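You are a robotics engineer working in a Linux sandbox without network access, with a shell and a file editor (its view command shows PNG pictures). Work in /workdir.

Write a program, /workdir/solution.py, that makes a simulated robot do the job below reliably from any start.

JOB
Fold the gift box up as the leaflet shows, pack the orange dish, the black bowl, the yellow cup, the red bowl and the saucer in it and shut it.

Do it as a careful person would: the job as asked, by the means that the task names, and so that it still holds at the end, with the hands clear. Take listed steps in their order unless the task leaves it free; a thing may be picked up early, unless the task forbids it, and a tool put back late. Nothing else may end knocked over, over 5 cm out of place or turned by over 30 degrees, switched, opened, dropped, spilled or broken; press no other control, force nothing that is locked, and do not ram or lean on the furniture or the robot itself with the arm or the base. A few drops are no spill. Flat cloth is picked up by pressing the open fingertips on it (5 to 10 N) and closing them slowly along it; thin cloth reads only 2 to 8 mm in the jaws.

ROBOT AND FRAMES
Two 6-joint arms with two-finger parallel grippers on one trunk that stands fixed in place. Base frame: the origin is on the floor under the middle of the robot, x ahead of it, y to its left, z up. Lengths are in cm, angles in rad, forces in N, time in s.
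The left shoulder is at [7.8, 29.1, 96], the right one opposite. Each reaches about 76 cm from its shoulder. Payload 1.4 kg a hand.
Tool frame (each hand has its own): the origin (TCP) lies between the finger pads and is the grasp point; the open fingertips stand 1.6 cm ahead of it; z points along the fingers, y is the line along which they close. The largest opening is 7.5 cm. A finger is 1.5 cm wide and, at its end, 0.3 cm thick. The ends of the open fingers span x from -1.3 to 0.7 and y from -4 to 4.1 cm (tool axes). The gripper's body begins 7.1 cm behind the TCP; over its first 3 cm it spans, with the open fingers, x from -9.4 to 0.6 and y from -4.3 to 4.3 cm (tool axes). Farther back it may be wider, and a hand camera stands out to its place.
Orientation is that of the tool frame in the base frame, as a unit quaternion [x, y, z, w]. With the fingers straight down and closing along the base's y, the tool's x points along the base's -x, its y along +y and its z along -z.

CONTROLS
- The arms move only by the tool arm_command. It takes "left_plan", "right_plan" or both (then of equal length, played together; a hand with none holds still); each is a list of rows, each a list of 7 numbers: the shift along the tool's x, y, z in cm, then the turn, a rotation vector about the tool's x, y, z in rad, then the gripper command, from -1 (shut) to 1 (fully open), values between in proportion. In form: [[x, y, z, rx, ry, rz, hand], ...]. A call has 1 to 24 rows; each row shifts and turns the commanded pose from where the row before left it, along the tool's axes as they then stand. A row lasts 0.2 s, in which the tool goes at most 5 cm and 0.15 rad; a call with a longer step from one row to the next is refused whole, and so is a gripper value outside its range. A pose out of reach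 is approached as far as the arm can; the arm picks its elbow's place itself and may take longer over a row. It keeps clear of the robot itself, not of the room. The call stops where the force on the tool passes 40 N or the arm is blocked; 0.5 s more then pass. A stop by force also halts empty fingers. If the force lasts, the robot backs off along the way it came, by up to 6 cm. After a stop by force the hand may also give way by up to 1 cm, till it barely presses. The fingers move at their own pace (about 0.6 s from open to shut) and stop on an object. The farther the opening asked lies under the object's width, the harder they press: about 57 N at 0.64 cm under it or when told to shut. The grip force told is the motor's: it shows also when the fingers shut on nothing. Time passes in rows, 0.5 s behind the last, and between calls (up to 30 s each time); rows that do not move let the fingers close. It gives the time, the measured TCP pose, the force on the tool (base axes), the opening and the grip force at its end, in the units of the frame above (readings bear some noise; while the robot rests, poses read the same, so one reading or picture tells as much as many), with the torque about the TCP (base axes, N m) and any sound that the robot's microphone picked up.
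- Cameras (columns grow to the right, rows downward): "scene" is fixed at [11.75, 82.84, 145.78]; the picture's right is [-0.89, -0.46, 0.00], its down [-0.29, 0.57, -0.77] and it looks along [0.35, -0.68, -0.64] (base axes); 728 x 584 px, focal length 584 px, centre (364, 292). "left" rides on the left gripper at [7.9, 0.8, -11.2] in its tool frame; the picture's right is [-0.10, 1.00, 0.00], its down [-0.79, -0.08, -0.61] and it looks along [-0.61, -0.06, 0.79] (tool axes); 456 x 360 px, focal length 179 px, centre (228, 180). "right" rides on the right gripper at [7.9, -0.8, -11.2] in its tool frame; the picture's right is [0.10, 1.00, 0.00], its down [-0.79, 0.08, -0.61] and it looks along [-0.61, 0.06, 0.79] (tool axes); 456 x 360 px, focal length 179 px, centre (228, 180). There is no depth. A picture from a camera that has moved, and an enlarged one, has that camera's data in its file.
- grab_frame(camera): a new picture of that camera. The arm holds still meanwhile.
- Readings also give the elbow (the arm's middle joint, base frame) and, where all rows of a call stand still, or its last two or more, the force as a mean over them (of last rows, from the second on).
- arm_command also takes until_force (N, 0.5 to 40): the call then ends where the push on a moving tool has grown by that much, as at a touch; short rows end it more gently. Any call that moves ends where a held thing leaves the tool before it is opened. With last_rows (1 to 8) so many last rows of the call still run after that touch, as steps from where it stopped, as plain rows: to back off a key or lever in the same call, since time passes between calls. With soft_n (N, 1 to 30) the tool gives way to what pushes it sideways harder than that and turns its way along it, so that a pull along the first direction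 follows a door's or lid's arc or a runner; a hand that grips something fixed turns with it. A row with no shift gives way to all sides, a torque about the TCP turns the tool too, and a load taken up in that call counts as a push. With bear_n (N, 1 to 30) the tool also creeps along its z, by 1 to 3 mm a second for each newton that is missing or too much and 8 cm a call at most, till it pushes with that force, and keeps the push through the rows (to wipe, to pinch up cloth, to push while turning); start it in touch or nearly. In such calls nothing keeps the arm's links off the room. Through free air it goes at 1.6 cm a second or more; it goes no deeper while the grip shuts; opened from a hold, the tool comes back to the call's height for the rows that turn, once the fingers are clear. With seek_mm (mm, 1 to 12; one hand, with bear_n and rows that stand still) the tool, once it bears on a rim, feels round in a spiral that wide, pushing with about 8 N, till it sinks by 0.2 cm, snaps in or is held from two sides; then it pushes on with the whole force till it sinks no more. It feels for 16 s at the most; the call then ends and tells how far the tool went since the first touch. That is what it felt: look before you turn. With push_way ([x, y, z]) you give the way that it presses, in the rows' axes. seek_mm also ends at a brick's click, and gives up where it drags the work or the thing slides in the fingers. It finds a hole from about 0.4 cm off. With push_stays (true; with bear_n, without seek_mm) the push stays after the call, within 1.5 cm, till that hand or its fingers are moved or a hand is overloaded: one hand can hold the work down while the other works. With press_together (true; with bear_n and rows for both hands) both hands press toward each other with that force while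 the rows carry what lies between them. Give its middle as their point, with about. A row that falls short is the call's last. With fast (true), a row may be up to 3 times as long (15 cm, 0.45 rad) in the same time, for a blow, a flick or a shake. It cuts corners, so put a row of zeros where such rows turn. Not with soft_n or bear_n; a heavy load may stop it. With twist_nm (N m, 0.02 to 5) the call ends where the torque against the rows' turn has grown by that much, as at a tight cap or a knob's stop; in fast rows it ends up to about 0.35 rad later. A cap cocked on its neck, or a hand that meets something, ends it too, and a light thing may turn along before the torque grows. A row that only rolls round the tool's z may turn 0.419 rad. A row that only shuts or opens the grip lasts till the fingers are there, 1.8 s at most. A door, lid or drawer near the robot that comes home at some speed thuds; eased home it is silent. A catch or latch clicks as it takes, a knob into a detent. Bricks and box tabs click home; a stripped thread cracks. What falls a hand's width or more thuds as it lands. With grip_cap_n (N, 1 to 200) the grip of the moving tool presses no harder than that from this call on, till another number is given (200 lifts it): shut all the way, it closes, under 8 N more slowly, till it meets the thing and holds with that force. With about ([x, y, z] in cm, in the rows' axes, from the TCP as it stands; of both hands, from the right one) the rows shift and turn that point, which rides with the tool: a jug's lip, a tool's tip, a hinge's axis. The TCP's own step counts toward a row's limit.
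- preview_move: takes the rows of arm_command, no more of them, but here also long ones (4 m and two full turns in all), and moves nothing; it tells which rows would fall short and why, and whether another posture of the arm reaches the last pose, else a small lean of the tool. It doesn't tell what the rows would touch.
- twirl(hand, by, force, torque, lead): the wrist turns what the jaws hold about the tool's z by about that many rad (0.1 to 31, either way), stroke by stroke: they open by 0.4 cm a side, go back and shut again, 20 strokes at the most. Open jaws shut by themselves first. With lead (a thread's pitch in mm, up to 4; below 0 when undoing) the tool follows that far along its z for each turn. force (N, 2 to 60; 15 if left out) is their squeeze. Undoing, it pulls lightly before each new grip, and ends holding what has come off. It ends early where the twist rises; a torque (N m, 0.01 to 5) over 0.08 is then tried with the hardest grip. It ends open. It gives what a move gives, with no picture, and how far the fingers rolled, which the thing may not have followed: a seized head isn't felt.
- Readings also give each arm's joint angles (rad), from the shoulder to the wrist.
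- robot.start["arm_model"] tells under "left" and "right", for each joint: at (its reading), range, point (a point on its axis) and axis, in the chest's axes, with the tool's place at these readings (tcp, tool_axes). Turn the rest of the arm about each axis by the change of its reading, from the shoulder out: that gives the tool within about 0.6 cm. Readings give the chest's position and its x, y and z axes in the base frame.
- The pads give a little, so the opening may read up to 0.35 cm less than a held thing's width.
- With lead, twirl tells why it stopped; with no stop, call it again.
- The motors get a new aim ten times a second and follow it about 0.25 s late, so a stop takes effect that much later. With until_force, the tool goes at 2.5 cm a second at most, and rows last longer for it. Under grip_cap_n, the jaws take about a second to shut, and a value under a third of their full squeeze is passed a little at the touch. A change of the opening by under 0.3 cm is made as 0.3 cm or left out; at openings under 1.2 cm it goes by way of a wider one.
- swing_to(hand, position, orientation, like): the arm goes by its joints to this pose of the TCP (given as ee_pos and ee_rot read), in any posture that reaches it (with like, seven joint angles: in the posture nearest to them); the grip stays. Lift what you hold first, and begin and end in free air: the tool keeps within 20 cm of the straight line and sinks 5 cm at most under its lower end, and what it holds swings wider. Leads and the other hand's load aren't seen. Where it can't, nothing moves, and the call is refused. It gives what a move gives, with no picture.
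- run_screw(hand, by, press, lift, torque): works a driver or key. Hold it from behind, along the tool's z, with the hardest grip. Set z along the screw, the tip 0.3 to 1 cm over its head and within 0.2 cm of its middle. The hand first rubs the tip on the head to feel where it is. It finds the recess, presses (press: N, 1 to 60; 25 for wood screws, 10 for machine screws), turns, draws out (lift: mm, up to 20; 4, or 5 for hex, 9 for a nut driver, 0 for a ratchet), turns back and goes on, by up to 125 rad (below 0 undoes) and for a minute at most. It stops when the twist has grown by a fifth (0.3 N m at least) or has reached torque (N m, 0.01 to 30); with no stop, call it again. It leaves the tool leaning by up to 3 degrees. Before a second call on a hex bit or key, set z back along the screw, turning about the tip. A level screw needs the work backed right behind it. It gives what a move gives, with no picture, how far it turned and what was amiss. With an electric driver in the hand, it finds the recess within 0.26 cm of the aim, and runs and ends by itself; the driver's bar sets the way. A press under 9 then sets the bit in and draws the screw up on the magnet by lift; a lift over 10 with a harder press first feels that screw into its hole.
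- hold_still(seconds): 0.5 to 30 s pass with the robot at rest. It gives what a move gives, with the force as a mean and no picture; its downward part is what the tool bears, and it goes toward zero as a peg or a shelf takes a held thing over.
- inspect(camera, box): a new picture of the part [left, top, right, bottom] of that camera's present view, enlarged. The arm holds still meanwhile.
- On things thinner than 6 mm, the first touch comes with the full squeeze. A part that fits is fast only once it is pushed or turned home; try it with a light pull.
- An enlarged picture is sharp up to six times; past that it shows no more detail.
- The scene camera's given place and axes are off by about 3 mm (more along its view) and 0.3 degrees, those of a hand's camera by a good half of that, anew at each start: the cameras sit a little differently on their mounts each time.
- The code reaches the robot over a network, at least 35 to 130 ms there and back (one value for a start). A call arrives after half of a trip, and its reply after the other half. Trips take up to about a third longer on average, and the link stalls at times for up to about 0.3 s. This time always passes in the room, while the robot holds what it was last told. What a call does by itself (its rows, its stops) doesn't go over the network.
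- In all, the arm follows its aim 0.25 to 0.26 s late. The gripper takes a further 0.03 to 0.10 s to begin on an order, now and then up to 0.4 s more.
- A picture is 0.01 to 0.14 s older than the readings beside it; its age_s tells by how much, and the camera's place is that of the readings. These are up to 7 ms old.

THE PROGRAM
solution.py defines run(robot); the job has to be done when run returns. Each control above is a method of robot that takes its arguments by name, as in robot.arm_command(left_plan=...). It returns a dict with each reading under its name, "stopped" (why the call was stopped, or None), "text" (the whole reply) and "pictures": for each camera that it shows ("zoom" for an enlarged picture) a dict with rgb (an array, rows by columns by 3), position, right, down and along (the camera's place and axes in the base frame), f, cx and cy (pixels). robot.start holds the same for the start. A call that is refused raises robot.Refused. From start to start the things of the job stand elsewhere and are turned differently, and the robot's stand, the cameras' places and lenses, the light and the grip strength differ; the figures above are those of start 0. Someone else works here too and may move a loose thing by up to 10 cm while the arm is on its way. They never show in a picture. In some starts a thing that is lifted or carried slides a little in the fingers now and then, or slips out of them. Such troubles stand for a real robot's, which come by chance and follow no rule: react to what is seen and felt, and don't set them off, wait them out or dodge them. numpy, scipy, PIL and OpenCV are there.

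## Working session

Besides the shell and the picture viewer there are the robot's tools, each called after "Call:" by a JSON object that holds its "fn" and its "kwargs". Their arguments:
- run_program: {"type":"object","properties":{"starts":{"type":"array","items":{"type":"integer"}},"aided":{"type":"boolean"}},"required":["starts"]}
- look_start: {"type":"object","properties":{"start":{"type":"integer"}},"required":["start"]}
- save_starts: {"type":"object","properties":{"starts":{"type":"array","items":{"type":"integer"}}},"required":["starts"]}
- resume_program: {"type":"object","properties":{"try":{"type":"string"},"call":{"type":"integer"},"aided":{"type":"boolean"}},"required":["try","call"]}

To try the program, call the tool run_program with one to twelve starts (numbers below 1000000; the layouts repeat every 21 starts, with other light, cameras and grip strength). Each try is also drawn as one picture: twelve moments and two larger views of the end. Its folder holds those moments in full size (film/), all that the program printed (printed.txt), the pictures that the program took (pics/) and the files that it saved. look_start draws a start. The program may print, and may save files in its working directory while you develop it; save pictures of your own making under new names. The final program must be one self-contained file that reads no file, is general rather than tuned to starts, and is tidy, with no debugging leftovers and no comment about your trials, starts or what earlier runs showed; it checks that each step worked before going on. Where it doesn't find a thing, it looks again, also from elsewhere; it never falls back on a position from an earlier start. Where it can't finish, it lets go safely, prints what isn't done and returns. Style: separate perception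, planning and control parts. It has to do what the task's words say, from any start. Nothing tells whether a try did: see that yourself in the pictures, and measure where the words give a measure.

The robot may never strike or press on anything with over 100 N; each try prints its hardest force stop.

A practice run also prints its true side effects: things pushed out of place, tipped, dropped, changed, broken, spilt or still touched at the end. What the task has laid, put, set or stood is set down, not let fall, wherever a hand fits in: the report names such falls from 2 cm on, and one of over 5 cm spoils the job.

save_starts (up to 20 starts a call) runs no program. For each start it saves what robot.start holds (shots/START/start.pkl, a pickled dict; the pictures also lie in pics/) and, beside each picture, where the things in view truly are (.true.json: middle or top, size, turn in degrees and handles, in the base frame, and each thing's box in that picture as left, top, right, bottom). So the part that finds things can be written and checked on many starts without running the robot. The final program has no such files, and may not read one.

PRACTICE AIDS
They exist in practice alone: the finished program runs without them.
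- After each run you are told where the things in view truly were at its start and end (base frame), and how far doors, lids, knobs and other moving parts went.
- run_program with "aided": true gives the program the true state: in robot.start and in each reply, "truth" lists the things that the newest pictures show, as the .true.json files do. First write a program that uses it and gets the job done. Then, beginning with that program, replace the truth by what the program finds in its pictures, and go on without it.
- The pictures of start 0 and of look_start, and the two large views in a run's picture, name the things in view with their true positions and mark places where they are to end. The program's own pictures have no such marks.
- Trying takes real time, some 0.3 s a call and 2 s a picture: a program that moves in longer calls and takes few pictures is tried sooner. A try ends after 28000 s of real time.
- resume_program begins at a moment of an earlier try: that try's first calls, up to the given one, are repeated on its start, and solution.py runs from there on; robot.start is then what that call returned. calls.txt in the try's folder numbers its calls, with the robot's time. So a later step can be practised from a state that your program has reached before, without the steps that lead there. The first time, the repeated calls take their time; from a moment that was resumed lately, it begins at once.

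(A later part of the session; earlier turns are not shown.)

```bash
cd /workdir; cat src/c_see.py
```

```text
# ======================================================================================
# Perception: the box, and the errors of arms and cameras
# ======================================================================================

def rim_samples(spacing=0.6):
    """Points on the panels' rims: panel, place, outward normal, and the crease they lie on."""
    rows = []
    loops = [(name, panel.outline, 1) for name, panel in PANELS.items()]
    loops += [("floor", np.array(slot), -1) for slot in SLOTS]
    for name, outline, sense in loops:
        for a, b in zip(outline, np.roll(outline, -1, 0)):
            length = np.linalg.norm(b - a)
            count = int(length / spacing)
            normal = vec(b[1] - a[1], a[0] - b[0]) / length
            if inside(outline, ((a + b) / 2 + 0.02 * normal)[None])[0] == (sense > 0):
                normal = -normal
            for i in range(count):
                point = a + (b - a) * (i + 0.5) / count
                beyond = (point + 0.05 * normal)[None]
                crease = 0
                for other, panel in PANELS.items():
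                    if other != name and sense > 0 and inside(panel.outline, beyond)[0]:
                        crease = max(NAMES.index(other), NAMES.index(name))
                rows.append((NAMES.index(name), *point, 0, *normal, 0, crease))
    rows = np.array(rows)
    return rows[:, 0].astype(int), rows[:, 1:4], rows[:, 4:7], rows[:, 7].astype(int)


RIM_PANEL, RIM_POINT, RIM_NORMAL, RIM_CREASE = rim_samples()


def carried_by(name):
    """Indices of a panel and of all that hang on it."""
    group = [name]
    for other, panel in PANELS.items():
        if panel.parent in group:
            group.append(other)
    return [NAMES.index(n) for n in group]


CARRIED = {name: np.isin(np.arange(len(NAMES)), carried_by(name)) for name in NAMES}
CHAINS = ["front wall", "wall top", "inner wall"], ["back wall", "lid"]
CARD_CHROMA = vec(0.27, -0.38)      # log(R / G) and log(B / G) of brown card in white light


class View:
    """A picture with its camera, whose pose is corrected by a small twist about a pivot."""

    def __init__(self, picture, pivot, twist_per_state):
        self.rgb = np.asarray(picture["rgb"])
        self.log = np.log(cv2.GaussianBlur(self.rgb.astype(np.float32), (0, 0), 0.7) + 6)
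        self.given_at = np.array(picture["position"], float)
        self.given_rot = axes(picture["along"], picture["right"])
        self.f = float(picture["f"])
        self.centre = vec(picture["cx"], picture["cy"]) - 0.5
        self.pivot = pivot
        self.twist_per_state = twist_per_state
        self.hidden = np.zeros(self.rgb.shape[:2], np.uint8)
        self.card = CARD_CHROMA

    def correct(self, state):
        twist = self.twist_per_state @ state
        spin = turn(twist[3:])
        self.rot = spin @ self.given_rot
        self.moved_pivot = self.pivot + twist[:3]
        self.at = self.moved_pivot + spin @ (self.given_at - self.pivot)

    def project(self, points):
        """Pixels and depths of points."""
        local = (np.asarray(points, float) - self.at) @ self.rot
        depth = local[..., 2]
        return self.centre + self.f * local[..., :2] / np.maximum(depth, 0.5)[..., None], depth

    def scale(self, box):
        """Pixels to the centimetre at the box."""
        return self.f / np.linalg.norm(self.at - box.point(UP))

    def on_level(self, pixels, height):
        """Where the rays of pixels meet a level plane."""
        flat = (np.asarray(pixels, float) - self.centre) / self.f
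        rays = np.concatenate([flat, np.ones_like(flat[..., :1])], -1) @ self.rot.T
        return self.at + rays * ((height - self.at[2]) / np.minimum(rays[..., 2:], -1e-3))

    def hide(self, hull, grow):
        """Marks what a convex body covers."""
        pixels, depth = self.project(hull)
        if depth.min() > 1.0:
            outline = cv2.convexHull(np.clip(pixels, -5000, 5000).astype(np.int32))
            cv2.fillConvexPoly(self.hidden, outline, 1)
            cv2.polylines(self.hidden, [outline], True, 1, max(1, int(2 * grow * self.f / depth.mean())))

    def shows(self, points, border=3):
        pixels, depth = self.project(points)
        height, width = self.hidden.shape
        column, row = np.round(pixels).astype(int).T
        within = ((depth > 3) & (column >= border) & (column < width - border)
                  & (row >= border) & (row < height - border))
        return within & (self.hidden[row.clip(0, height - 1), column.clip(0, width - 1)] == 0)

    def sample(self, image, pixels):
        pixels = pixels.astype(np.float32)
        return cv2.remap(image, pixels[..., 0], pixels[..., 1], cv2.INTER_LINEAR,
                         borderMode=cv2.BORDER_REPLICATE)


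def chroma(log):
    return np.stack([log[..., 0] - log[..., 1], log[..., 2] - log[..., 1]], -1)


def card_likeness(log, card):
    off = chroma(log) - card
    along = off @ unit(card)
    across = off @ unit((card[1], -card[0]))
    return np.exp(-0.5 * ((along / 0.2) ** 2 + (across / 0.09) ** 2))


def rough_card_likeness(log):
    """The same for card under any light."""
    off = chroma(log) - CARD_CHROMA
    along, across = off @ unit(CARD_CHROMA), off @ unit((CARD_CHROMA[1], -CARD_CHROMA[0]))
    return np.exp(-0.5 * ((along / 0.2) ** 2 + (across / 0.11) ** 2))


def visible_rims(box, view, wanted=None):
    """The rim points on the faces that the camera sees: index, place and normal in the picture."""
    frames = box.frames()
    rots = np.array([frames[n][0] for n in NAMES])
    shifts = np.array([frames[n][1] for n in NAMES])
    folded = np.array([True] + [abs(box.angles[n]) > 0.6 for n in NAMES[1:]])
    keep = folded[RIM_CREASE] if wanted is None else folded[RIM_CREASE] & wanted[RIM_PANEL]
    index = np.flatnonzero(keep)
    rot = rots[RIM_PANEL[index]]
    points = np.einsum("nij,nj->ni", rot, RIM_POINT[index]) + shifts[RIM_PANEL[index]]
    normals = np.einsum("nij,nj->ni", rot, RIM_NORMAL[index])
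    sight = view.at - points
    facing = np.einsum("ni,ni->n", sight, rot[:, :, 2]) / np.linalg.norm(sight, axis=1)
    points = points + np.sign(facing)[:, None] * rot[:, :, 2] * CARD / 2
    concave = (RIM_CREASE[index] > 0) & (facing > 0)
    points = points - concave[:, None] * normals * CARD / 2
    good = view.shows(points) & (np.abs(facing) > 0.1)
    for k, name in enumerate(NAMES):
        eye = (view.at - shifts[k]) @ rots[k]
        spot = (points - 0.1 * normals - shifts[k]) @ rots[k]
        behind = good & (spot[:, 2] * np.sign(eye[2]) < -0.05) & (RIM_PANEL[index] != k)
        if behind.any():
            part = (spot[behind, 2] / (spot[behind, 2] - eye[2]))[:, None]
            good[behind] = ~inside(PANELS[name].outline, (spot[behind] * (1 - part) + eye * part)[:, :2])
    index, points, normals, rot = index[good], points[good], normals[good], rot[good]
    pixels = view.project(points)[0]
    along = view.project(points + 0.1 * np.cross(rot[:, :, 2], normals))[0] - pixels
    across = np.stack([along[:, 1], -along[:, 0]], 1) / (np.linalg.norm(along, axis=1)[:, None] + 1e-9)
    outward = view.project(points + 0.1 * normals)[0] - pixels
    across *= np.sign(np.einsum("ni,ni->n", across, outward))[:, None]
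    return index, points, pixels, across


def edge_strength(view, pixels, across, reach):
    """How much each place on the normals looks like the end of a card face, within +-reach px."""
    steps = np.arange(-reach - 3, reach + 4)
    line = pixels[:, None] + steps[None, :, None] * across[:, None]
    along = np.stack([across[:, 1], -across[:, 0]], 1)[:, None]
    log = sum(view.sample(view.log, line + k * along) for k in (-1.5, 0, 1.5)) / 3
    step = log[:, 4:-2] - log[:, 2:-4]
    contrast = np.abs(step.mean(2)) + np.linalg.norm(chroma(step), axis=2)
    strength = card_likeness(log[:, :-6], view.card) * contrast / (contrast + 0.25)
    return strength * (view.sample(view.hidden, line[:, 3:-3]) == 0)


def learn_card_colour(box, view):
    """Takes the card's colour in this picture from where the box should be."""
    _, _, pixels, across = visible_rims(box, view)
    if len(pixels) > 10:
        log = view.sample(view.log, pixels[:, None] - across[:, None] * vec(4, 9, 15)[:, None])
        log = log.reshape(-1, 3)
        colours = chroma(log)[np.linalg.norm(chroma(log) - CARD_CHROMA, axis=1) < 0.28]
        if len(colours) > 20:
            view.card = np.median(colours, 0)


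def match_rims(box, view, reach, wanted=None):
    """Pairs rim points with edges in the picture: index, point, normal, miss (px) and weight."""
    index, points, pixels, across = visible_rims(box, view, wanted)
    if len(index) == 0:
        return index, points, across, np.zeros(0), np.zeros(0)
    strength = edge_strength(view, pixels, across, reach + 1)
    middle = strength[:, 1:-1]
    peaks = middle * (middle >= strength[:, :-2]) * (middle >= strength[:, 2:])
    offsets = np.arange(-reach, reach + 1)
    best = (peaks * np.exp(-0.5 * (offsets / reach) ** 2)).argmax(1)
    rows = np.arange(len(index))
    low, top, high = (strength[rows, best + k] for k in range(3))
    miss = offsets[best] + np.clip(0.5 * (high - low) / (2 * top - low - high + 1e-6), -0.5, 0.5)
    weight = np.clip((peaks[rows, best] - 0.12) / 0.3, 0, 1) * np.where(RIM_CREASE[index] > 0, 0.3, 1)
    return index, points, across, miss, weight


def rim_support(box, view, wanted, slack):
    """Evidence for a state of the box: rim points within a slack of edges count for it, the others against."""
    index, _, pixels, across = visible_rims(box, view, wanted)
    if len(index) == 0:
        return 0.0
    reach = int(np.clip(round(slack * view.scale(box)), 1, 8))
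    strength = edge_strength(view, pixels, across, reach).max(1)
    return float(((np.minimum(strength, 0.6) - 0.2) * np.where(RIM_CREASE[index], 0.3, 1)).sum())


def card_or_table(view):
    """For each pixel 1 where it shows card, -1 where it shows the green table, and else 0."""
    table = chroma(view.log)[..., 0] < view.card[0] - 0.33
    return ((card_likeness(view.log, view.card) > 0.4).astype(np.float32) - table) * (view.hidden == 0)


def silhouette(box, view):
    mask = np.zeros(view.hidden.shape, np.uint8)
    for name, (rot, shift) in box.frames().items():
        cv2.fillPoly(mask, [view.project(PANELS[name].outline @ rot[:, :2].T + shift)[0].round().astype(np.int32)], 1)
    return mask


def misfit_area(box, view):
    """The square centimetres of card seen clearly beside the box's silhouette, and of table seen within it."""
    mask, kinds, scale = silhouette(box, view), card_or_table(view), view.scale(box)
    beside, within = (cv2.distanceTransform(part, cv2.DIST_L2, 3) / scale for part in (1 - mask, mask))
    return (((kinds > 0) & (beside > 0.4) & (beside < 3)).sum() + ((kinds < 0) & (within > 0.4)).sum()) / scale ** 2


def silhouette_points(box, view):
    """Points that should look like card (+1), and points of the table round it that shouldn't (-1)."""
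    card = card_points(box)[::4]
    grid = np.array(list(itertools.product(np.arange(-19, 19.1, 1.5), np.arange(-25, 40, 1.5), [0])))
    table = grid @ box.rot.T + box.point((0, 0, 0))
    table = table[cKDTree(card[:, :2]).query(table[:, :2])[0] < 5]
    free = np.ones(len(table), bool)
    for name, (rot, shift) in box.frames().items():
        eye, spot = (view.at - shift) @ rot, (table - shift) @ rot
        part = (spot[:, 2] / (spot[:, 2] - eye[2]))[:, None]
        free &= ~inside(PANELS[name].outline, (spot * (1 - part) + eye * part)[:, :2])
    return np.vstack([card, table[free]]), np.repeat([1.0, -1.0], [len(card), free.sum()])


def silhouette_scores(box, view, points, signs, likeness, changes):
    """How well the card's silhouette fits, for many twists of the camera with shifts of the box."""
    spins = Rotation.from_rotvec(changes[:, 3:6]).as_matrix()
    yaws = Rotation.from_rotvec(changes[:, 8:9] * UP).as_matrix()
    middle = box.point((0, 0, 0))
    centres = middle + changes[:, 6:9] * vec(1, 1, 0) - view.moved_pivot - changes[:, :3]
    moved = ((points - middle) @ yaws.swapaxes(1, 2) + centres[:, None]) @ spins + view.moved_pivot
    pixels, depth = view.project(moved)
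    values = cv2.remap(likeness, *pixels.astype(np.float32).transpose(2, 0, 1), cv2.INTER_NEAREST) * (depth > 3)
    return (values * signs + 0.5 * (values == 0)).sum(1)


class Fit:
    """An estimate from one picture, with its distance from the prior and the rim points that bear it out."""

    def __init__(self, mean, cov, surprise, index, found):
        self.mean, self.cov, self.surprise, self.index, self.found = mean, cov, surprise, index, found

    def judge(self, box, view, suspects):
        """Rates the fit, and tells which panels are astray in it and which it shows clearly."""
        cut, misfit = RIM_CREASE[self.index] == 0, misfit_area(box, view)
        visible, matched, borne = (np.bincount(RIM_PANEL[self.index[part]], minlength=len(NAMES))
                                   for part in (cut, cut & self.found, self.found))
        self.matched, self.share = matched.sum(), matched.sum() / (visible.sum() + 3)
        self.merit = 3 * matched.sum() - 2 * visible.sum() - self.surprise - 2 * misfit
        self.astray = [name for name in NAMES[1:] if name in suspects and misfit > 8
                       or matched[CARRIED[name]].sum() < 0.55 * visible[CARRIED[name]].sum() - 3]
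        in_view = view.shows(card_points(box))
        self.seen = {name for name, part in CARRIED.items() if name not in self.astray
                     and borne[part].sum() >= 8 and in_view[part[CARD_PANEL]].mean() > 0.33}


class Belief:
    """Joint estimate, with covariance, of the box and of the errors of arms and scene camera.

    An arm's part holds joint offsets (6), a shift (3), sag under its own weight (3), give under
    load (6) and a local remainder (6) that fades as the arm moves on.
    """

    ARM = {"left": slice(0, 24), "right": slice(24, 48)}
    SCENE = slice(48, 54)
    INDEX = {name: 54 + i for i, name in enumerate(["x", "y", "yaw"] + NAMES[1:])}
    LOCAL_SPREAD = np.repeat([0.13, 0.004], 3)

    def __init__(self):
        arm = np.concatenate([[0.01] * 3, [0.05] * 3, [1.0] * 3, [0.02] * 3, [0.06] * 6, self.LOCAL_SPREAD])
        spread = np.concatenate([arm, arm, [0.35] * 3, [0.005] * 3, [9, 10, 0.35], [0.003] * 14])
        self.mean = np.zeros(len(spread))
        self.mean[self.INDEX["x"]] = 43.0       # the box is first looked for in front of the robot
        self.cov = np.diag(spread ** 2)
        self.locked, self.contents = False, {}
        self.unseen = set()                     # creases that have changed since a picture showed them
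        for part in self.ARM.values():
            self.mean[part][12:18] = 0.1
            self.tie_shift_to_offsets(part)

    def tie_shift_to_offsets(self, part):
        """The readings place a downward tool to about a centimetre, whatever its turn's error."""
        hand = "left" if part.start == 0 else "right"
        q = inverse(hand, vec(40, 15 * HANDS[hand], TABLE + 8), np.diag([-1.0, 1, -1]))
        rows = self.arm_twist(hand, q, np.zeros(6))[:3]
        gain = self.cov @ rows.T @ np.linalg.inv(rows @ self.cov @ rows.T + 0.7 ** 2 * np.eye(3))
        self.cov = self.cov - gain @ rows @ self.cov

    def arm_twist(self, hand, q, strain):
        """The matrix that gives, from the state, the twist of the true tool from the read one."""
        tcp, rot, (shoulder, elbow, pitch, wrist) = arm_chain(hand, q)
        jac = jacobian(hand, q, tcp)
        out = rz(-HANDS[hand] * q[0])[:, 0]
        levers = vec((pitch + 0.5 * elbow - 1.5 * shoulder) @ out / 50 - 1, (pitch - elbow) @ out / 25 - 1,
                     (wrist + 3 * rot[:, 2] - pitch) @ out / 10)
        matrix = np.zeros((6, len(self.mean)))
        matrix[:, self.ARM[hand]] = np.hstack([jac, np.eye(6, 3), jac[:, 1:4] * levers, -jac * strain, np.eye(6)])
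        return matrix

    def arm_moved(self, hand, joint_change):
        local = np.arange(self.ARM[hand].stop - 6, self.ARM[hand].stop)
        keep = math.exp(-np.linalg.norm(joint_change * vec(2, 2, 2, 1, 1, 0.5)) / 1.0)
        self.mean[local] *= keep
        self.cov[local] *= keep
        self.cov[:, local] *= keep
        self.cov[local, local] += (1 - keep ** 2) * self.LOCAL_SPREAD ** 2

    @property
    def box(self):
        value = {name: float(self.mean[i]) for name, i in self.INDEX.items()}
        return Box(value.pop("x"), value.pop("y"), value.pop("yaw"), value, self.locked, self.contents)

    def spread(self, name):
        index = [self.INDEX[crease] for crease in creases_of(name)]
        return math.sqrt(self.cov[np.ix_(index, index)].sum())

    def unsure(self):
        return [name for name in NAMES[1:] if name != "wall top" and self.spread(name) > 0.06]

    def expect(self, name, value, spread):
        """Starts a quantity anew from a guess."""
        i = self.INDEX[name]
        self.mean[i], self.cov[i], self.cov[:, i] = value, 0, 0
        self.cov[i, i] = spread ** 2

    def expect_angles(self, box, spreads):
        for name, spread in spreads.items():
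            self.expect(name, box.angles[name], spread)

    def loosen(self, name, spread):
        self.cov[self.INDEX[name], self.INDEX[name]] += spread ** 2

    def loosen_place(self, shift):
        for name, spread in (("x", shift), ("y", shift), ("yaw", shift / 12)):
            self.loosen(name, spread)

    def slid(self, place):
        """The box has been taken to about a place."""
        for name, value, spread in zip(("x", "y", "yaw"), place, (1.0, 1.0, 0.08)):
            self.expect(name, value, spread)

    def lock(self):
        """The tabs have clicked home, which squares the sides and the front ears."""
        self.locked = True
        for side, part in itertools.product(("near", "far"), ("side", "front ear")):
            self.expect(f"{side} {part}", 89 * DEG, 1.5 * DEG)

    def search(self, view, seed=0):
        """Moves the estimate to where the card's silhouette fits the picture, however far that is."""
        view.correct(self.mean)
        box, generator = self.box, np.random.default_rng(seed)
        points, signs = silhouette_points(box, view)
        likeness = np.tanh(2 * np.log(rough_card_likeness(view.log) / 0.25 + 1e-3)) * (view.hidden == 0)
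        rows = np.vstack([view.twist_per_state, np.eye(len(self.mean))[[self.INDEX[k] for k in ("x", "y", "yaw")]]])
        prior = rows @ self.cov @ rows.T + 1e-10 * np.eye(9)
        root, mean, cov = np.linalg.cholesky(prior), np.zeros(9), 2.5 * np.eye(9)
        for count in (1200, 500, 400, 300, 300, 300, 300):
            draws = generator.multivariate_normal(mean, cov, count)
            scores = silhouette_scores(box, view, points, signs, likeness.astype(np.float32), draws @ root.T)
            best = draws[np.argsort(dot(draws, draws) - scores)[:35]]
            mean, cov = best.mean(0), 1.2 * np.cov(best.T) + 0.1 * cov
        self.mean = self.mean + self.cov @ rows.T @ np.linalg.solve(prior, root @ mean)

    def rim_rows(self, box, view, span, wanted):
        """Linearised equations from a view, the visible rim points and which of them lie on edges."""
        reach = int(np.clip(span * view.scale(box), 2, 40))
        index, points, across, miss, weight = match_rims(box, view, reach, wanted)
        pixels, depth = view.project(points)
        lateral = dot(across, pixels - view.centre)
        grad = np.column_stack([view.f * across, -lateral]) / depth[:, None] @ view.rot.T
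        rows = np.hstack([-grad, np.cross(grad, points - view.moved_pivot)]) @ view.twist_per_state
        rows[:, self.INDEX["x"]], rows[:, self.INDEX["y"]] = grad[:, 0], grad[:, 1]
        rows[:, self.INDEX["yaw"]] = np.cross(points - box.point(UP), grad)[:, 2]
        frames = box.frames()
        for name in NAMES[1:]:
            rot, shift = frames[name]
            moment = np.cross(points - rot @ PANELS[name].hinge - shift, grad) @ (rot @ PANELS[name].axis)
            rows[:, self.INDEX[name]] = moment * CARRIED[name][RIM_PANEL[index]]
        noise = np.hypot(0.5, 0.06 * view.f / depth)
        found = (weight > np.where(RIM_CREASE[index], 0.15, 0.3)) & (np.abs(miss) < 2.5 * noise)
        return rows / noise[:, None], miss / noise, weight, np.maximum(1, 0.3 * reach / noise), index, found

    def fit(self, view, prior, span, wanted=None):
        """Draws the model onto the edges that lie within span cm of it."""
        precision = np.linalg.inv(self.cov)
        spans = [span]
        while spans[-1] > 0.26:
            spans.append(max(0.25, spans[-1] * 0.75))
        for span in [spans[0]] + spans + [0.25]:
            view.correct(self.mean)
            rows, miss, weight, width, index, found = self.rim_rows(self.box, view, span, wanted)
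            step = np.zeros(len(prior))
            for _ in range(3):
                trust = 0.25 * weight * np.minimum(width, 3) / (width ** 2 + (miss - rows @ step) ** 2)
                normal = (rows.T * trust) @ rows + precision
                step = np.linalg.solve(normal, (rows.T * trust) @ miss + precision @ (prior - self.mean))
            self.mean = self.mean + step
        view.correct(self.mean)
        cov = np.linalg.inv(normal)
        return Fit(self.mean, (cov + cov.T) / 2, (self.mean - prior) @ precision @ (self.mean - prior), index, found)

    def scan(self, view, names, known):
        """Tries the angles of one crease, or of two in a row, and takes the best supported."""
        box, kinds, gap = self.box, card_or_table(view), 0.25 * len(names)
        grids = [np.arange(-0.1, 1.65 if name == "front wall" else 2.2,
                           gap / max(4.0, PANELS[name].length * {"back wall": 3, "front wall": 1.7}.get(name, 1)))
                 for name in names]
        shapes = [box.copy(**dict(zip(names, angles))) for angles in itertools.product(*grids)]
        scores = np.array([0.5 * cv2.sumElems(kinds * silhouette(shape, view))[0] / view.scale(box) ** 2
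                           - sum(2 * math.log1p(((shape.angles[name] - box.angles[name]) / self.spread(name)) ** 2 / 4)
                                 for name in names) for shape in shapes])
        best = max(np.argsort(-scores)[:130],
                   key=lambda k: scores[k] + rim_support(shapes[k], view, CARRIED[names[0]] & known, 0.6 * gap))
        for name in names:
            self.mean[self.INDEX[name]] = shapes[best].angles[name]

    def attempt(self, view, prior, span, tried):
        """Fits the panels whose angles are known, then finds the others, unless that fit has been tried before."""
        unsure = self.unsure()

        def known():
            return ~np.any([CARRIED[name] for name in unsure] + [np.zeros(len(NAMES), bool)], 0)

        view.correct(self.mean)
        learn_card_colour(self.box, view)
        fit = self.fit(view, prior, span, known())
        marks = view.project(card_points(self.box)[CARD_PANEL == 0])[0]
        if any(np.abs(marks - other).mean() < 0.1 * view.scale(self.box) for other in tried):
            return None
        tried.append(marks)
        if unsure:
            while unsure:
                names = [unsure.pop(0)]
                if names == ["front wall"] and "inner wall" in unsure:
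                    names.append(unsure.pop(unsure.index("inner wall")))
                self.scan(view, names, known())
            fit = self.fit(view, prior, 0.5)
        fit.judge(self.box, view, self.unseen)
        return fit

    def best_fit(self, view):
        """The best of some fits from several beginnings; the belief is left as it was."""
        prior, fits, tried = self.mean, [], []
        for seed, span in enumerate((0.8, 0.8, 1.3, 0.5)):
            self.mean = prior.copy()
            if seed:
                self.search(view, seed)
            if fit := self.attempt(view, prior, span, tried):
                fits.append(fit)
                if fit.share > 0.88 and fit.surprise < 25 and (seed or fit.matched > 120):
                    break
        self.mean = prior
        return max(fits, key=lambda fit: fit.merit)

    def guessing(self, box, spreads):
        """A copy of the belief in which some creases start anew from those of a box."""
        other = copy.deepcopy(self)
        other.expect_angles(box, spreads)
        return other

    def doubting(self, astray):
        """A copy of the belief in which the creases that could have led some panels astray are all but unknown."""
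        other = copy.deepcopy(self)
        for name in astray:
            for crease in next((chain for chain in CHAINS if name in chain), [name][PANELS[name].parent in astray:]):
                if not (self.locked and crease in CHAINS[0]):
                    other.expect(crease, *((25 * DEG, 15 * DEG) if crease == "wall top" else (self.box.angles[crease], 40 * DEG)))
        return other

    def update(self, view, guesses=(), least_share=0.7):
        """Takes in a picture, under the best of some guesses; where it doesn't show the box, nothing changes."""
        priors = [self.guessing(*guess) for guess in guesses] or [self]
        fit, prior = max(((prior.best_fit(view), prior) for prior in priors), key=lambda pair: pair[0].merit)
        if fit.astray and fit.matched >= 30:
            other = prior.doubting(fit.astray).best_fit(view)
            if other.merit > fit.merit + 20:
                fit = other
        good = fit.matched >= 30 and fit.share >= least_share and fit.surprise < 80
        self.last_fit = fit
        if good:
            self.mean, self.cov = fit.mean, fit.cov
            self.unseen -= fit.seen
        view.correct(self.mean)
        return good

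    def find_again(self, view):
        """Takes in a picture that shows the box clearly, though some way from where it was believed to be."""
        before = self.mean.copy(), self.cov.copy()
        self.loosen_place(5.0)
        if self.update(view, (), 0.8) and self.last_fit.matched >= 70:
            return True
        self.mean, self.cov = before
        view.correct(self.mean)
        return False
```

```bash
cd /workdir; cat dev/dbg.py; cat dev/mk.sh; cat tmp/x10.py; cat tmp/ed.py
```

```text
import pickle, traceback, base64, time, json, zlib, sys, types
np.set_printoptions(precision=2, suppress=True, linewidth=200)
LOG=open('log.txt','w'); DET=open('detail.txt','w')
def det(*a): print(*a,file=DET,flush=True)
def log(*a): print(*a,file=LOG,flush=True); det(*a)
D=math.degrees; RAD=math.radians
def overlay(box,view):
    z=2 if view.rgb.shape[1]<500 else 1.25
    im=cv2.resize(view.rgb,None,fx=z,fy=z,interpolation=cv2.INTER_CUBIC).copy()
    index,points,across,miss,w=match_rims(box,view,3)
    for p,m,ww in zip(view.project(points)[0],miss,w):
        cv2.circle(im,tuple(((p+.5)*z*4).astype(int).tolist()),5,(0,255,0) if ww>.2 and abs(m)<1.5*(1 if z==2 else 2) else (255,0,0),-1,cv2.LINE_AA,2)
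    return im
class Spy:
    def __init__(s,robot,n): s.r=robot; s.n=n; s.start=robot.start; s.Refused=robot.Refused; s.truth={}; s.fresh={}; s.t=0; s.upd(robot.start)
    def upd(s,r):
        if r.get('truth'):
            s.fresh={t['name']:t for t in r['truth']}; s.truth.update(s.fresh)
        s.t=r.get('t',s.t)
    def __getattr__(s,name):
        def f(**k):
            s.n+=1
            r=getattr(s.r,name)(**k); s.upd(r)
            if r.get('stopped'): (det if 'left the tool' in r['stopped'] else log)('  ',s.n,'STOP',r['stopped'][11:62])
            for l in r['text'].split('\n'):
                if any(w in l for w in('click','heard','short','thud')) and name!='preview_move': log('  ',s.n,'TXT',l.replace('out of reach, approached as far as the arm can','SHORT')[:130])
            return r
        return f
def tname(n): return 'gift box '+n.replace('near','left').replace('far','right').replace('wing','lid wing').replace('flap','lid flap')
def short(n): return 'Fw' if n=='far wing' else ''.join(w[0] for w in n.split()) if ' ' in n else n
def state_line(rig,names=None,truth=None):
    b=rig.box; T=truth or rig.robot.fresh; t=T.get('gift box'); out=[]
    for n in NAMES[1:]:
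        now=T.get(tname(n),{}).get('now'); a=D(b.angles[n])
        if (names is None and abs(a)>3 and not 83<a<93) or n in (names or ()) or (now is not None and abs(now-a)>(5 if names is None else 7) and n not in('wall top','inner wall')):
            out.append(f"{short(n)} {a:.0f}"+(f"±{D(rig.belief.spread(n)):.0f}" if rig.belief.spread(n)>.04 else '')+(f"/{now:.0f}" if now is not None else ''))
    return f"{b.x:.0f},{b.y:.0f},{D(b.yaw):.0f}"+(f"(e{math.hypot(t['centre'][0]-b.x,t['centre'][1]-b.y):.1f})"+(f" tilt{t['tilt']}" if t['tilt']>2 else '') if t else '')+' '+' '.join(out)
def show(rig,hand,goal):
    a=rig.arms[hand]; b=rig.box; at=goal.at
    det(f"   {rig.robot.n} {hand[0]} at",b.local(a.point(at)).round(1),'goal',b.local(goal.point).round(1),'drot',np.degrees(b.rot.T@rotvec_of(a.pose()[1]@goal.rot.T)).round(),'F',(b.rot.T@a.load(at)).round(),'o',a.opening,a.squeeze,rig.devs[hand].split(']')[1])
def freeze(job):
    r=job.rig.robot; job.rig.robot=None; pic=job.rig.scene_picture; job.rig.scene_picture={**pic,'rgb':np.zeros_like(pic['rgb'])}
    try: return pickle.dumps((r.n,r.truth,job))
    finally: job.rig.robot=r; job.rig.scene_picture=pic
_m=sys.modules.setdefault('sol',types.ModuleType('sol'))
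for _k,_v in list(globals().items()):
    if isinstance(_v,type) and _v.__module__==Job.__module__: setattr(_m,_k,_v)
for _k,_v in vars(_m).items():
    if isinstance(_v,type): _v.__module__='sol'
def mark(job,tag=''):
    open(f's{job.rig.robot.n}.pkl','wb').write(zlib.compress(freeze(job)))
    if tag: log('MARK',job.rig.robot.n,tag)
def tfold(rig,n): return RAD(rig.robot.truth[tname(n)]['now'])
_update=Belief.update
def update(self,view,*a,**k):
    rig=JOB.rig; before=(self.mean.copy(),self.cov.copy()); ok=_update(self,view,*a,**k); f=self.last_fit
    d={k:v for k,v in vars(view).items() if k not in('log','rgb')}
    open(f'v{rig.robot.n:04d}.pkl','wb').write(zlib.compress(pickle.dumps((before,d,cv2.imencode('.png',view.rgb)[1],rig.robot.fresh,self.mean,self.locked,self.contents))))
    det(f" {rig.robot.n} {'look' if ok else 'NOFIT'} {'scene' if view.rgb.shape[1]>500 else 'hand'} sh{f.share:.2f}/{f.matched}/{f.surprise:.0f}",state_line(rig))
    if not ok: NOFIT.append(rig.robot.n)
    cv2.imwrite(f'o{rig.robot.n:04d}.jpg',overlay(rig.box,view)[...,::-1],[1,85])
    return ok
NOFIT=[]
Belief.update=update
_spot=Packing.spot_dish
def spot(self,hand,name,around,half):
    view=self.rig.view(hand); score,centre=self.room.sighting(view,colour_kinds(view),DISHES[name],around,(half,half)); centre=vec(*centre); t=self.rig.robot.fresh.get(name)
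    det(f' {self.rig.robot.n} spot {name} {score:.2f}',centre.round(1),t and (t['centre'],t.get('tilt')))
    im=cv2.resize(view.rgb,None,fx=2,fy=2,interpolation=cv2.INTER_CUBIC)
    for p in view.project(centre+DISHES[name].points)[0]: cv2.circle(im,tuple(((p+.5)*8).astype(int).tolist()),5,(0,255,0),-1,cv2.LINE_AA,2)
    cv2.imwrite(f'o{self.rig.robot.n:04d}.jpg',im[...,::-1],[1,85])
    return centre if score>0.2+0.02*half else None
Packing.spot_dish=spot
_move=Rig.move
def move(self,goals,speed=10.0,free=False,**k):
    _move(self,goals,speed,free,**k)
    if not free:
        for h in goals: show(self,h,goals[h][-1])
Rig.move=move
_play=Rig.play
def play(self,plans,**k):
    n0=self.robot.n; ends={h:self.arms[h].aim_pose for h in plans}
    def dev(h,pose): a=self.arms[h]; return f"{h[0]} dev {(pose[0]-a.read_pose[0]).round(1)} {np.linalg.norm(pose[0]-a.read_pose[0]):.1f} {np.linalg.norm(rotvec_of(pose[1]@a.read_pose[1].T)):.2f} W{np.linalg.norm(a.wrench[:3]):.0f}"
    try: _play(self,plans,**k)
    except Setback as e:
        if 'stopped in row' in str(e) and 'left the' not in str(e):
            row=int(str(e).split()[3])+24*(self.robot.n-n0-1)
            for h,rows in plans.items():
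                t,R=ends[h]
                for r in rows[row:][::-1]: R=R@turn(r[3:6]).T; t=t-R@vec(*r[:3])
                log('     ',dev(h,(t,R)),row,len(rows))
        raise
    self.devs={h:dev(h,ends[h]) for h in plans}
Rig.play=play
def print(*a,**k):
    import builtins
    builtins.print(*a,**k) if k else (det if 'stopped in' in str(a[0]) else log)('  !',*a)
_carry_out=Job.carry_out
def carry_out(self,task):
    r=self.rig.robot; mark(self); w=task.way; n,t=r.n,r.t; NOFIT.clear()
    head=f"{n} {type(task).__name__} {short(task.name)} {w.hand[0]}({','.join(f'{x:.1f}' for x in w.style if np.ndim(x)==0)})"
    det('##',head,task.holder and task.holder.style)
    try: _carry_out(self,task)
    finally:
        extra=''
        if task.name in DISHES:
            c=self.room.dishes.get(task.name); T=r.truth.get(task.name)
            extra=f" at {None if c is None else self.box.local(c).round(1)} want {np.round(w.style[0][:2],1)}"+(f" true {self.box.local(T['centre']).round(1)} tilt {T.get('tilt')}" if T else '')
        if isinstance(task,(Drag,Slide)): extra=f"want {(task.path[-1]*vec(1,1,57.3)).round()} yaw/{r.fresh.get('gift box',{}).get('yaw')}"
        names=FRONT if isinstance(task,(Raise,Break,Seat)) else ['back wall','lid'] if isinstance(task,(Lift,Push,Press)) else [task.name]
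        log(head,f'{r.t-t:.0f}s',state_line(self.rig,names),extra,f'nofit{sorted(set(NOFIT))}' if NOFIT else '')
Job.carry_out=carry_out
def peek(job,tag,hand,names=('front wall','wall top','inner wall'),cams=('scene',)):
    f={}
    for c in (*cams,hand): job.rig.call('grab_frame',camera=c); f.update(job.rig.robot.fresh)
    a=job.arms[hand]; b=job.box; t=f.get('gift box',{})
    log(f"  {job.rig.robot.n} t{job.rig.robot.t:.0f} {tag}",' '.join(f"{short(n)} {f[tname(n)]['now']:.0f}" for n in names if tname(n) in f),t.get('centre'),t.get('yaw'),t.get('tilt'),f"S{a.squeeze:.0f} o{a.opening:.2f}",b.local(a.point(a.goal.at)).round(1),b.local(a.goal.point).round(1),(b.rot.T@a.load(a.goal.at)).round())
def main(job): job.work()
def run(robot):
    global JOB
    t0=time.time()
    try:
        if STATE:
            n,truth,JOB=pickle.loads(zlib.decompress(base64.b64decode(STATE))); JOB.rig.robot=Spy(robot,n); JOB.rig.robot.truth=truth
        else:
            JOB=Job(Spy(robot,0)); JOB.survey(); log('begin',state_line(JOB.rig),list(JOB.room.dishes))
        main(JOB)
    except Exception: log(traceback.format_exc()[-500:])
    log(f'end {JOB.rig.robot.n} t{JOB.rig.robot.t:.0f} wall {time.time()-t0:.0f}')
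_learn=Arm.learn_sag
def learn(self):
    lag=self.aim-self.q-JOINT_SLACK*self.heading
    if abs(lag).max()>0.04: det(f'  {JOB.rig.robot.n} RESYNC' if abs(lag).max()>=0.05 else f'  {JOB.rig.robot.n} bigsag',self.hand[0],(lag*1000).round())
    _learn(self)
Arm.learn_sag=learn
#!/bin/bash
# usage: mk.sh body.py [run call]
cd /workdir
cat src/[a-y]_*.py dev/dbg.py > solution.py
if [ -n "$2" ]; then echo "STATE='$(base64 -w0 runs/$(printf %03d $2)_*$4/s$3.pkl)'" >> solution.py; else echo "STATE=None" >> solution.py; fi
cat $1 >> solution.py
python3 -m py_compile solution.py
def next_task(box,attempts):
    if box.fold('front wall')<30*DEG and box.fold('inner wall')<45*DEG:
        return Prise('inner wall',box) if box.fold('inner wall')<9*DEG else Raise()
    if box.fold('inner wall')<45*DEG: return Break()
_ins=Motion.insist
def insist(self,hand,path,speed,against=None,**k):
    r=_ins(self,hand,path,speed,against,**k)
    if PEEK and hand==PEEK[0] and (k.get('dwell')==4 or against and k.get('dwell')==1):
        f={}
        for c in('scene',hand,OTHER[hand]):
            if not all(tname(n) in f for n in FRONT): self.rig.call('grab_frame',camera=c); f.update(self.rig.robot.fresh)
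        a=self.arms[hand]; b=self.box; p=b.local(a.point(a.goal.at))
        PEEK.append(','.join(f"{f[tname(n)]['now']:.0f}" if tname(n) in f else '?' for n in FRONT)+f" r{math.hypot(p[1]+8.67,p[2]-.15):.1f} o{a.opening:.2f} F{np.linalg.norm(a.load(a.goal.at)):.0f}"+(f" S{a.squeeze:.0f}" if a.squeeze<45 else '')+(f" tilt{f['gift box']['tilt']}" if f.get('gift box',{}).get('tilt',0)>2 else ''))
    return r
Motion.insist=insist
PEEK=[]
_bt=Folding.break_top
def bt(self,task):
    PEEK[:]=[task.way.hand]
    try: _bt(self,task)
    finally: log(f'  depth {Break.DEPTH:.1f}:',' | '.join(PEEK[1:])); PEEK.clear(); Break.DEPTH-=0.4
Job.SKILLS[Break]=bt
def main(job):
    Break.DEPTH=[0.5,0.9,1.3,1.7][layout(job)%4]
    drive(job,lambda:job.planner.attempts['break the inner wall']>=3)
def sub(path, old, new, count=1):
    p='/workdir/src/'+path; s=open(p).read()
    assert s.count(old)>=1, ('missing', path, old[:60])
    assert count!=1 or s.count(old)==1, ('many', path, old[:60])
    open(p,'w').write(s.replace(old,new))
def between(path, first, last, new):
    """replace from the start of `first` up to (not including) `last`"""
    p='/workdir/src/'+path; s=open(p).read()
    assert s.count(first)==1, ('first', s.count(first), first[:60])
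    i=s.index(first); j=s.index(last,i+len(first)) if last else len(s)
    open(p,'w').write(s[:i]+new+s[j:])
```

```bash
cd /workdir; sed -n 1,300p src/b_models.py; cat tmp/x11.py; cat dev/c.py | head -50
```

```text
# ======================================================================================
# Models: the arm and the hand
# ======================================================================================

JOINT_LOW = vec(-2.583, -1.536, 0.39, -1.536, 0.035, -2.059)
JOINT_HIGH = vec(3.019, 2.059, 3.054, 1.536, 3.107, 2.059)
JOINT_STIFFNESS = vec(80, 80, 80, 10, 10, 10)               # N m / rad
JOINT_SLACK = vec(4.0, 17.0, 6.0, 11.0, 8.5, 5.0) / 1000    # lag that friction causes
UPPER_ARM = 26.4
FOREARM = math.hypot(24.5, 6.0)
FOREARM_KINK = math.atan2(6.0, 24.5)
WRIST_LINK = 7.4
WRIST_TO_TCP = vec(4.4, 0, 16.63)
FULL_OPENING = 7.5
TIP = vec(0.15, 0, 1.6)                                     # between the fingertips, tool frame
CAMERA_PLACE = vec(7.9, 0, -11.2)
CLEAR_SIGHT = vec(-0.38, 0, 0.92)                           # from the camera, past the fingertips


def arm_base(hand):
    return vec(6, 30 * HANDS[hand], 96)


def arm_plane(heading):
    """The outward and the sideways direction of an arm."""
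    cos, sin = np.cos(heading), np.sin(heading)
    return np.stack([cos, sin, 0 * cos], -1), np.stack([-sin, cos, 0 * cos], -1)


def arm_chain(hand, q):
    """TCP, tool orientation, and the shoulder, elbow and two wrist points, of one or many postures."""
    s = HANDS[hand]
    out, side = arm_plane(-s * q[..., 0])

    def ahead(pitch):
        return np.cos(pitch)[..., None] * out - np.sin(pitch)[..., None] * UP

    forearm = q[..., 1] + q[..., 2] - SQUARE
    hand_pitch = forearm + q[..., 3]
    shoulder = arm_base(hand) + 2 * out
    elbow = shoulder + UPPER_ARM * ahead(q[..., 1] - SQUARE)
    pitch = elbow + FOREARM * ahead(forearm - FOREARM_KINK)
    wrist = pitch + WRIST_LINK * ahead(hand_pitch)
    yaw, roll = s * (q[..., 4:5] - SQUARE), -s * q[..., 5:6]
    z = np.cos(yaw) * ahead(hand_pitch) + np.sin(yaw) * side
    y = (np.cos(roll) * (np.cos(yaw) * side - np.sin(yaw) * ahead(hand_pitch))
         + np.sin(roll) * ahead(hand_pitch - SQUARE))
    rot = np.stack([np.cross(y, z), y, z], -1)
    return wrist + rot @ WRIST_TO_TCP, rot, (shoulder, elbow, pitch, wrist)


def forward(hand, q):
    return arm_chain(hand, q)[:2]


def inverse(hand, tcp, rot):
    """Joint angles for one or many tool poses; NaN beyond the arm's length."""
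    s = HANDS[hand]
    d = tcp - rot @ WRIST_TO_TCP - arm_base(hand)
    heading = np.arctan2(d[..., 1], d[..., 0])
    out, side = arm_plane(heading)
    y, z = rot[..., 1], rot[..., 2]
    pitch = wrap(np.arctan2(-z[..., 2], dot(z, out)) - SQUARE) + SQUARE
    yaw = np.arcsin(np.clip(dot(z, side), -1, 1))
    cos, sin = np.cos(pitch), np.sin(pitch)
    roll = np.arctan2(dot(y, out) * sin + y[..., 2] * cos,
                      dot(y, side) * np.cos(yaw) + (y[..., 2] * sin - dot(y, out) * cos) * np.sin(yaw))
    far, up = dot(d, out) - 2 - WRIST_LINK * cos, d[..., 2] + WRIST_LINK * sin
    c = (far ** 2 + up ** 2 - UPPER_ARM ** 2 - FOREARM ** 2) / (2 * UPPER_ARM * FOREARM)
    bend = np.arccos(np.where(np.abs(c) <= 1, c, np.nan))
    q2 = np.arctan2(far, up) - np.arctan2(FOREARM * np.sin(bend), UPPER_ARM + FOREARM * c)
    q3 = bend + FOREARM_KINK
    return np.stack([-s * heading, q2, q3, pitch - (q2 + q3 - SQUARE), SQUARE + s * yaw, -s * roll], -1)


def joint_margin(q):
    """Distance of the nearest joint from its limit; negative when the pose is out of reach."""
    return np.nan_to_num(np.minimum(q - JOINT_LOW, JOINT_HIGH - q).min(-1), nan=-1.0)


def jacobian(hand, q, point):
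    """Velocity of a point riding on the tool (cm) and the tool's spin, per joint (6 x 6)."""
    s = HANDS[hand]
    _, rot, (shoulder, elbow, pitch, wrist) = arm_chain(hand, q)
    side = arm_plane(-s * q[..., 0])[1]
    across = np.cross(wrist - pitch, side) / WRIST_LINK
    spin = np.stack([0 * side - s * UP, side, side, side, s * across, -s * rot[..., 2]], -2)
    at = np.stack([0 * side + arm_base(hand), shoulder, elbow, pitch, wrist, wrist], -2)
    return np.concatenate([np.cross(spin, point[..., None, :] - at), spin], -1).swapaxes(-1, -2)


def give(hand, q, point, force, moment):
    """How far the soft joints have to be commanded beyond q to exert a load (moment in N cm)."""
    load = np.concatenate([force, moment], -1)
    return dot(jacobian(hand, q, point).swapaxes(-1, -2), load[..., None, :]) / 100 / JOINT_STIFFNESS


def overreach(hand, q, lag):
    """How far a command lies from the tool, as a share of the most that isn't taken for a blocked arm."""
    (tcp, rot), (aim, aim_rot) = forward(hand, q), forward(hand, q + lag)
    turned = np.arccos(np.clip((dot(rot, aim_rot).sum(-1) - 1) / 2, -1, 1))
    return np.maximum(np.linalg.norm(aim - tcp, axis=-1) / 10.5, turned / 0.34)


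def corners(xs, ys, zs):
    return np.array([(x, y, z) for x in xs for y in ys for z in zs], float)


def hand_hulls(opening):
    """The hand as convex point sets in its tool frame: two fingers of four parts, body and camera."""
    sections = [(1.6, -0.4, 0.25), (-1.0, -3.0, 1.0), (-3.4, -5.6, 2.1), (-5.0, -9.6, 2.6),
                (-7.1, -9.6, 2.2)]              # along a finger: z, least x, thickness
    hulls = []
    for side in (-1, 1):
        rings = [corners((x, 0.7), (side * opening / 2, side * (opening / 2 + t)), (z,))
                 for z, x, t in sections]
        hulls += [np.vstack(pair) for pair in zip(rings, rings[1:])]
    hulls.append(corners((-9.4, 0.7), (-4.4, 4.4), (-7.1, -10.1)))
    hulls.append(np.array([(3.0 * math.cos(a) - 4.4, 3.0 * math.sin(a), z)
                           for a in np.arange(8) * math.pi / 4 for z in (-10, -20)]))
    hulls.append(corners((-1.5, 7.0), (-1.5, 1.5), (-12.2, -13.8)))
    hulls.append(corners((6.6, 10.0), (-2.2, 2.2), (-10.3, -13.8)))
    return hulls


def lowest_tip(tcp, rot, opening):
    return tcp[2] + (np.vstack(hand_hulls(opening)[:8:4]) @ rot[2]).min()


def wrist_motor(hand, q, pitch, wrist):
    """The far end of the motor that stands out from the wrist."""
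    return wrist + np.cross(wrist - pitch, arm_plane(-HANDS[hand] * q[..., 0])[1])


def link_hulls(hand, q):
    """Upper arm, forearm, wrist and its motor as convex point sets in the base frame."""
    joints = arm_chain(hand, q)[2]
    joints += (wrist_motor(hand, q, *joints[2:]),)
    ball = np.vstack([np.eye(3), -np.eye(3), corners((-1, 1), (-1, 1), (-1, 1)) * 0.6])
    return [np.vstack([a + ball * radius, b + ball * radius])
            for a, b, radius in zip(joints, joints[1:], (6.5, 6.5, 4.5, 3.4))]


HAND_BALLS = np.array([(0, 0, 0.3, 1.3), (-1.8, 0, -2.6, 2.6), (-2, 2, -7.6, 3.4), (-2, -2, -7.6, 3.4),
                       (-7, 2, -7.6, 3.4), (-7, -2, -7.6, 3.4), (-4.4, 0, -12, 3.4), (-4.4, 0, -17, 3.8),
                       (3, 0, -13, 1.9), (8.3, 0, -12, 2.8)])


def arm_balls(hand, q, opening=0.0):
    """Centres and radii of balls that stand for the arm in one or many postures."""
    tcp, rot, (shoulder, elbow, pitch, wrist) = arm_chain(hand, q)
    spread = vec(0, opening / 2, 0, 0)
    balls = np.vstack([HAND_BALLS[:2] - spread, HAND_BALLS[:2] + spread, HAND_BALLS[2:]])
    motor = wrist_motor(hand, q, pitch, wrist)
    centres = [tcp + rot @ ball[:3] for ball in balls] + [motor, (motor + wrist) / 2, wrist, pitch]
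    centres += [pitch + k / 4 * (elbow - pitch) for k in (1, 2, 3, 4)]
    centres += [elbow + k / 3 * (shoulder - elbow) for k in (1, 2)]
    return np.stack(centres, -2), np.concatenate([balls[:, 3], [3, 3.2, 4.2, 4.5, 5, 5.5, 6, 6.5, 6.5, 6.5]])


# ======================================================================================
# Models: the box
# ======================================================================================
# Box frame: origin on the table under the middle of the floor, y toward the lid, z up.
# "Near" panels lie at negative x, "far" ones at positive x.  A crease reads 0 when flat.

CARD = 0.3
TABLE_FRICTION = 0.4
CREASE_STRENGTH = 1.2           # N cm for each cm of a crease that yields
CREASE_YIELD = 13 * DEG         # a crease keeps nothing of a fold up to this angle
CREASE_KEEPS = 0.655            # and about this share of what goes beyond it
SIDE_LIMIT = 142 * DEG          # the sides fold no farther


class Panel:
    def __init__(self, name, parent, hinge, outward, outline):
        self.name, self.parent = name, parent
        self.hinge = vec(*hinge, 0)
        self.outward = vec(*outward, 0)
        self.axis = np.cross(self.outward, UP)
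        self.outline = np.array(outline, float)
        self.length = float(((self.outline - hinge) @ outward).max())
        self.strength = CREASE_STRENGTH * np.ptp((self.outline - hinge) @ self.axis[:2])


def mirrored(half):
    return half + [(-x, y) for x, y in half[::-1]]


def blank_panels():
    """The panels of the blank as it lies flat, parents first."""
    panels = [
        Panel("floor", None, (0, 0), (0, 1), mirrored([(8.15, -8.67), (8.15, 8.66)])),
        Panel("front wall", "floor", (0, -8.67), (0, -1), mirrored([(8.33, -8.67), (8.33, -13.77)])),
        Panel("wall top", "front wall", (0, -13.77), (0, -1), mirrored([(7.9, -13.77), (7.9, -14.45)])),
        Panel("inner wall", "wall top", (0, -14.45), (0, -1),
              mirrored([(7.9, -14.45), (7.6, -19.33), (6.25, -19.33), (6.1, -19.65), (2.9, -19.65),
                        (2.75, -19.33)])),
        Panel("back wall", "floor", (0, 8.66), (0, 1), mirrored([(8.17, 8.66), (8.17, 13.74)])),
        Panel("lid", "back wall", (0, 13.74), (0, 1), mirrored([(7.7, 13.74), (7.7, 30.05)])),
        Panel("flap", "lid", (0, 30.05), (0, 1), mirrored([(7.25, 30.05), (6.05, 34.3)])),
    ]
    for side, s in (("near", -1), ("far", 1)):
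        for name, parent, hinge, outward, outline in (
                ("side", "floor", (8.15, 0), (1, 0),
                 [(8.15, -8.32), (13.27, -8.32), (13.27, 8.32), (8.15, 8.32)]),
                ("front ear", side + " side", (10.8, -8.32), (0, -1),
                 [(8.48, -8.32), (13.07, -8.32), (13.07, -12.35), (12.1, -14.3), (8.48, -14.3)]),
                ("back ear", side + " side", (10.8, 8.32), (0, 1),
                 [(8.48, 8.32), (13.07, 8.32), (13.07, 12.2), (12.1, 14.1), (8.48, 14.1)]),
                ("wing", "lid", (7.7, 22), (1, 0),
                 [(7.7, 29.38), (12.0, 27.75), (12.0, 19.1), (11.1, 17.3), (10.3, 16.05),
                  (9.44, 15.1), (8.6, 14.6), (7.7, 14.44)])):
            panels.append(Panel(f"{side} {name}", parent, (s * hinge[0], hinge[1]),
                                (s * outward[0], outward[1]), [(s * x, y) for x, y in outline]))
    return {p.name: p for p in panels}


PANELS = blank_panels()
NAMES = list(PANELS)
SLOTS = [[(s * x, y) for x, y in ((2.67, -7.8), (6.34, -7.8), (6.34, -8.25), (2.67, -8.25))]
         for s in (-1, 1)]


def creases_of(name):
    return ["wall top", "inner wall"] if name == "inner wall" else [name]


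def kept_angle(peak):
    """The angle that a panel springs back to from its farthest fold."""
    return CREASE_KEEPS * max(0.0, peak - CREASE_YIELD)


def crease_moment(name, angle, rest):
    """What it takes to hold a panel at an angle, when it lay at rest at another."""
    return PANELS[name].strength * min(1.0, (angle - rest) / (rest / CREASE_KEEPS + CREASE_YIELD - rest))


class Box:
    """Where the box stands, how far each crease is folded, whether the tabs are home and what lies where in it."""

    def __init__(self, x, y, yaw, angles=None, locked=False, contents=()):
        self.x, self.y, self.yaw = x, y, yaw
        self.angles = dict(angles or dict.fromkeys(NAMES[1:], 0.0))
        self.locked, self.contents = locked, dict(contents)

    @property
    def place(self):
        return vec(self.x, self.y, self.yaw)

    def copy(self, **changes):
        box = self.placed(*self.place)
        box.angles.update(changes)
        return box

    def fold(self, name):
        """A panel's angle; the inner wall's is taken over both creases at the top of the front wall."""
        return sum(self.angles[crease] for crease in creases_of(name))

    def folded(self, name, angle):
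        return self.copy(**dict.fromkeys(creases_of(name), angle / len(creases_of(name))))

    def placed(self, x, y, yaw):
        return Box(x, y, yaw, self.angles, self.locked, self.contents)

    @property
    def rot(self):
        return rz(self.yaw)

    def point(self, local):
        return vec(self.x, self.y, TABLE) + self.rot @ np.asarray(local, float)

    def local(self, point):
        return (np.asarray(point, float) - vec(self.x, self.y, TABLE)) @ self.rot

    def frames(self):
        """Per panel (R, t), taking points of the flat blank's middle plane to the base frame."""
        frames = {"floor": (self.rot, vec(self.x, self.y, TABLE + CARD / 2))}
        for name in NAMES[1:]:
            panel = PANELS[name]
            rot, shift = frames[panel.parent]
            own = turn(panel.axis * self.angles[name])
            frames[name] = (rot @ own, shift + rot @ (panel.hinge - own @ panel.hinge))
        return frames

    def hinge(self, name):
        """A crease's middle, its axis, and the outward and upward ways of its panel at angle 0."""
        panel = PANELS[name]
        rot, shift = self.frames()[panel.parent]
        return rot @ panel.hinge + shift, rot @ panel.axis, rot @ panel.outward, rot[:, 2]


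def inside(outline, points):
    """Which of the 2-d points lie in the polygon."""
    a, b = outline[None], np.roll(outline, -1, 0)[None]
    x, y = points[:, :1], points[:, 1:2]
    spans = (a[..., 1] > y) != (b[..., 1] > y)
    cross = a[..., 0] + (y - a[..., 1]) * (b[..., 0] - a[..., 0]) / (b[..., 1] - a[..., 1] + 1e-12)
    return (spans & (x < cross)).sum(1) % 2 == 1
_prise=Job.SKILLS[Prise]
def prise(self,task):
    if task.name.startswith('far'):
        v=(self.planner.attempts[str(task)]+int(abs(self.rig.robot.start['left_ee_pos'][0])*100))%4
        if v&1: task.SHARE=0.36
        if v&2: task.THRUST,task.SQUEEZE,task.PRESS=4.5,13.0,22.0
        log(f'  ! V{v}')
    _prise(self,task)
Job.SKILLS[Prise]=prise
import sys,re,glob
run=int(sys.argv[1]); 
for s in sys.argv[2:] or sorted((d.split('start')[1] for d in glob.glob(f'runs/{run:03d}_*')),key=int):
    out=[]
    for l in open(f'runs/{run:03d}_start{s}/log.txt'):
        m=re.match(r'(\d+) ([A-Z]\w+) (\w+) ([lr])\S* \d+s (.*)',l)
        if m:
            n,k,name,h,rest=m.groups()
            def tv(x):
                q=re.search(r'\b'+x+r' (-?\d+)(?:±\d+)?(?:/(-?\d+))?',rest)
                if not q: return '?'
                return '~'+q[1] if q[2] is None else q[2] if abs(int(q[1])-int(q[2]))<=7 else f'{q[2]}(b{q[1]})'
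            if k in('Drag','Slide'): out.append('D')
            elif k in('Park','Draw','Pack'): out.append(k[:3]+name[0]+('!' if 'None' in rest else ''))
            elif k in('Raise','Break','Tuck','Seat','Pinch'): out.append(f"@{n}{k[:2]}:{tv('fw')},{tv('wt')},{tv('iw')}")
            elif k in('Lift','Push','Shut','Press'): out.append(f"@{n}{k[:2]}:{tv('bw')},{tv('lid')}")
            else: out.append(f"{k[0]}{name}{tv(name)}".replace('Sn','n').replace('Sf','f'))
        elif 'STOP' in l: out.append('[STOP%s %s]'%(l.split()[0],'blk' if 'block' in l else 'F'))
        elif l.strip().startswith('!'): out.append('['+l.strip()[2:].split(': ')[-1][:40]+']')
        elif 'TXT' in l: out.append('['+l.split('TXT')[1].strip()[:24].replace('heard: ','')+']')
        elif l.startswith('end') or l.startswith('Failed') or 'Error' in l or 'Failed:' in l: out.append('|'+l.strip()[:70])
    print(s+':',' '.join(out)); print()
```

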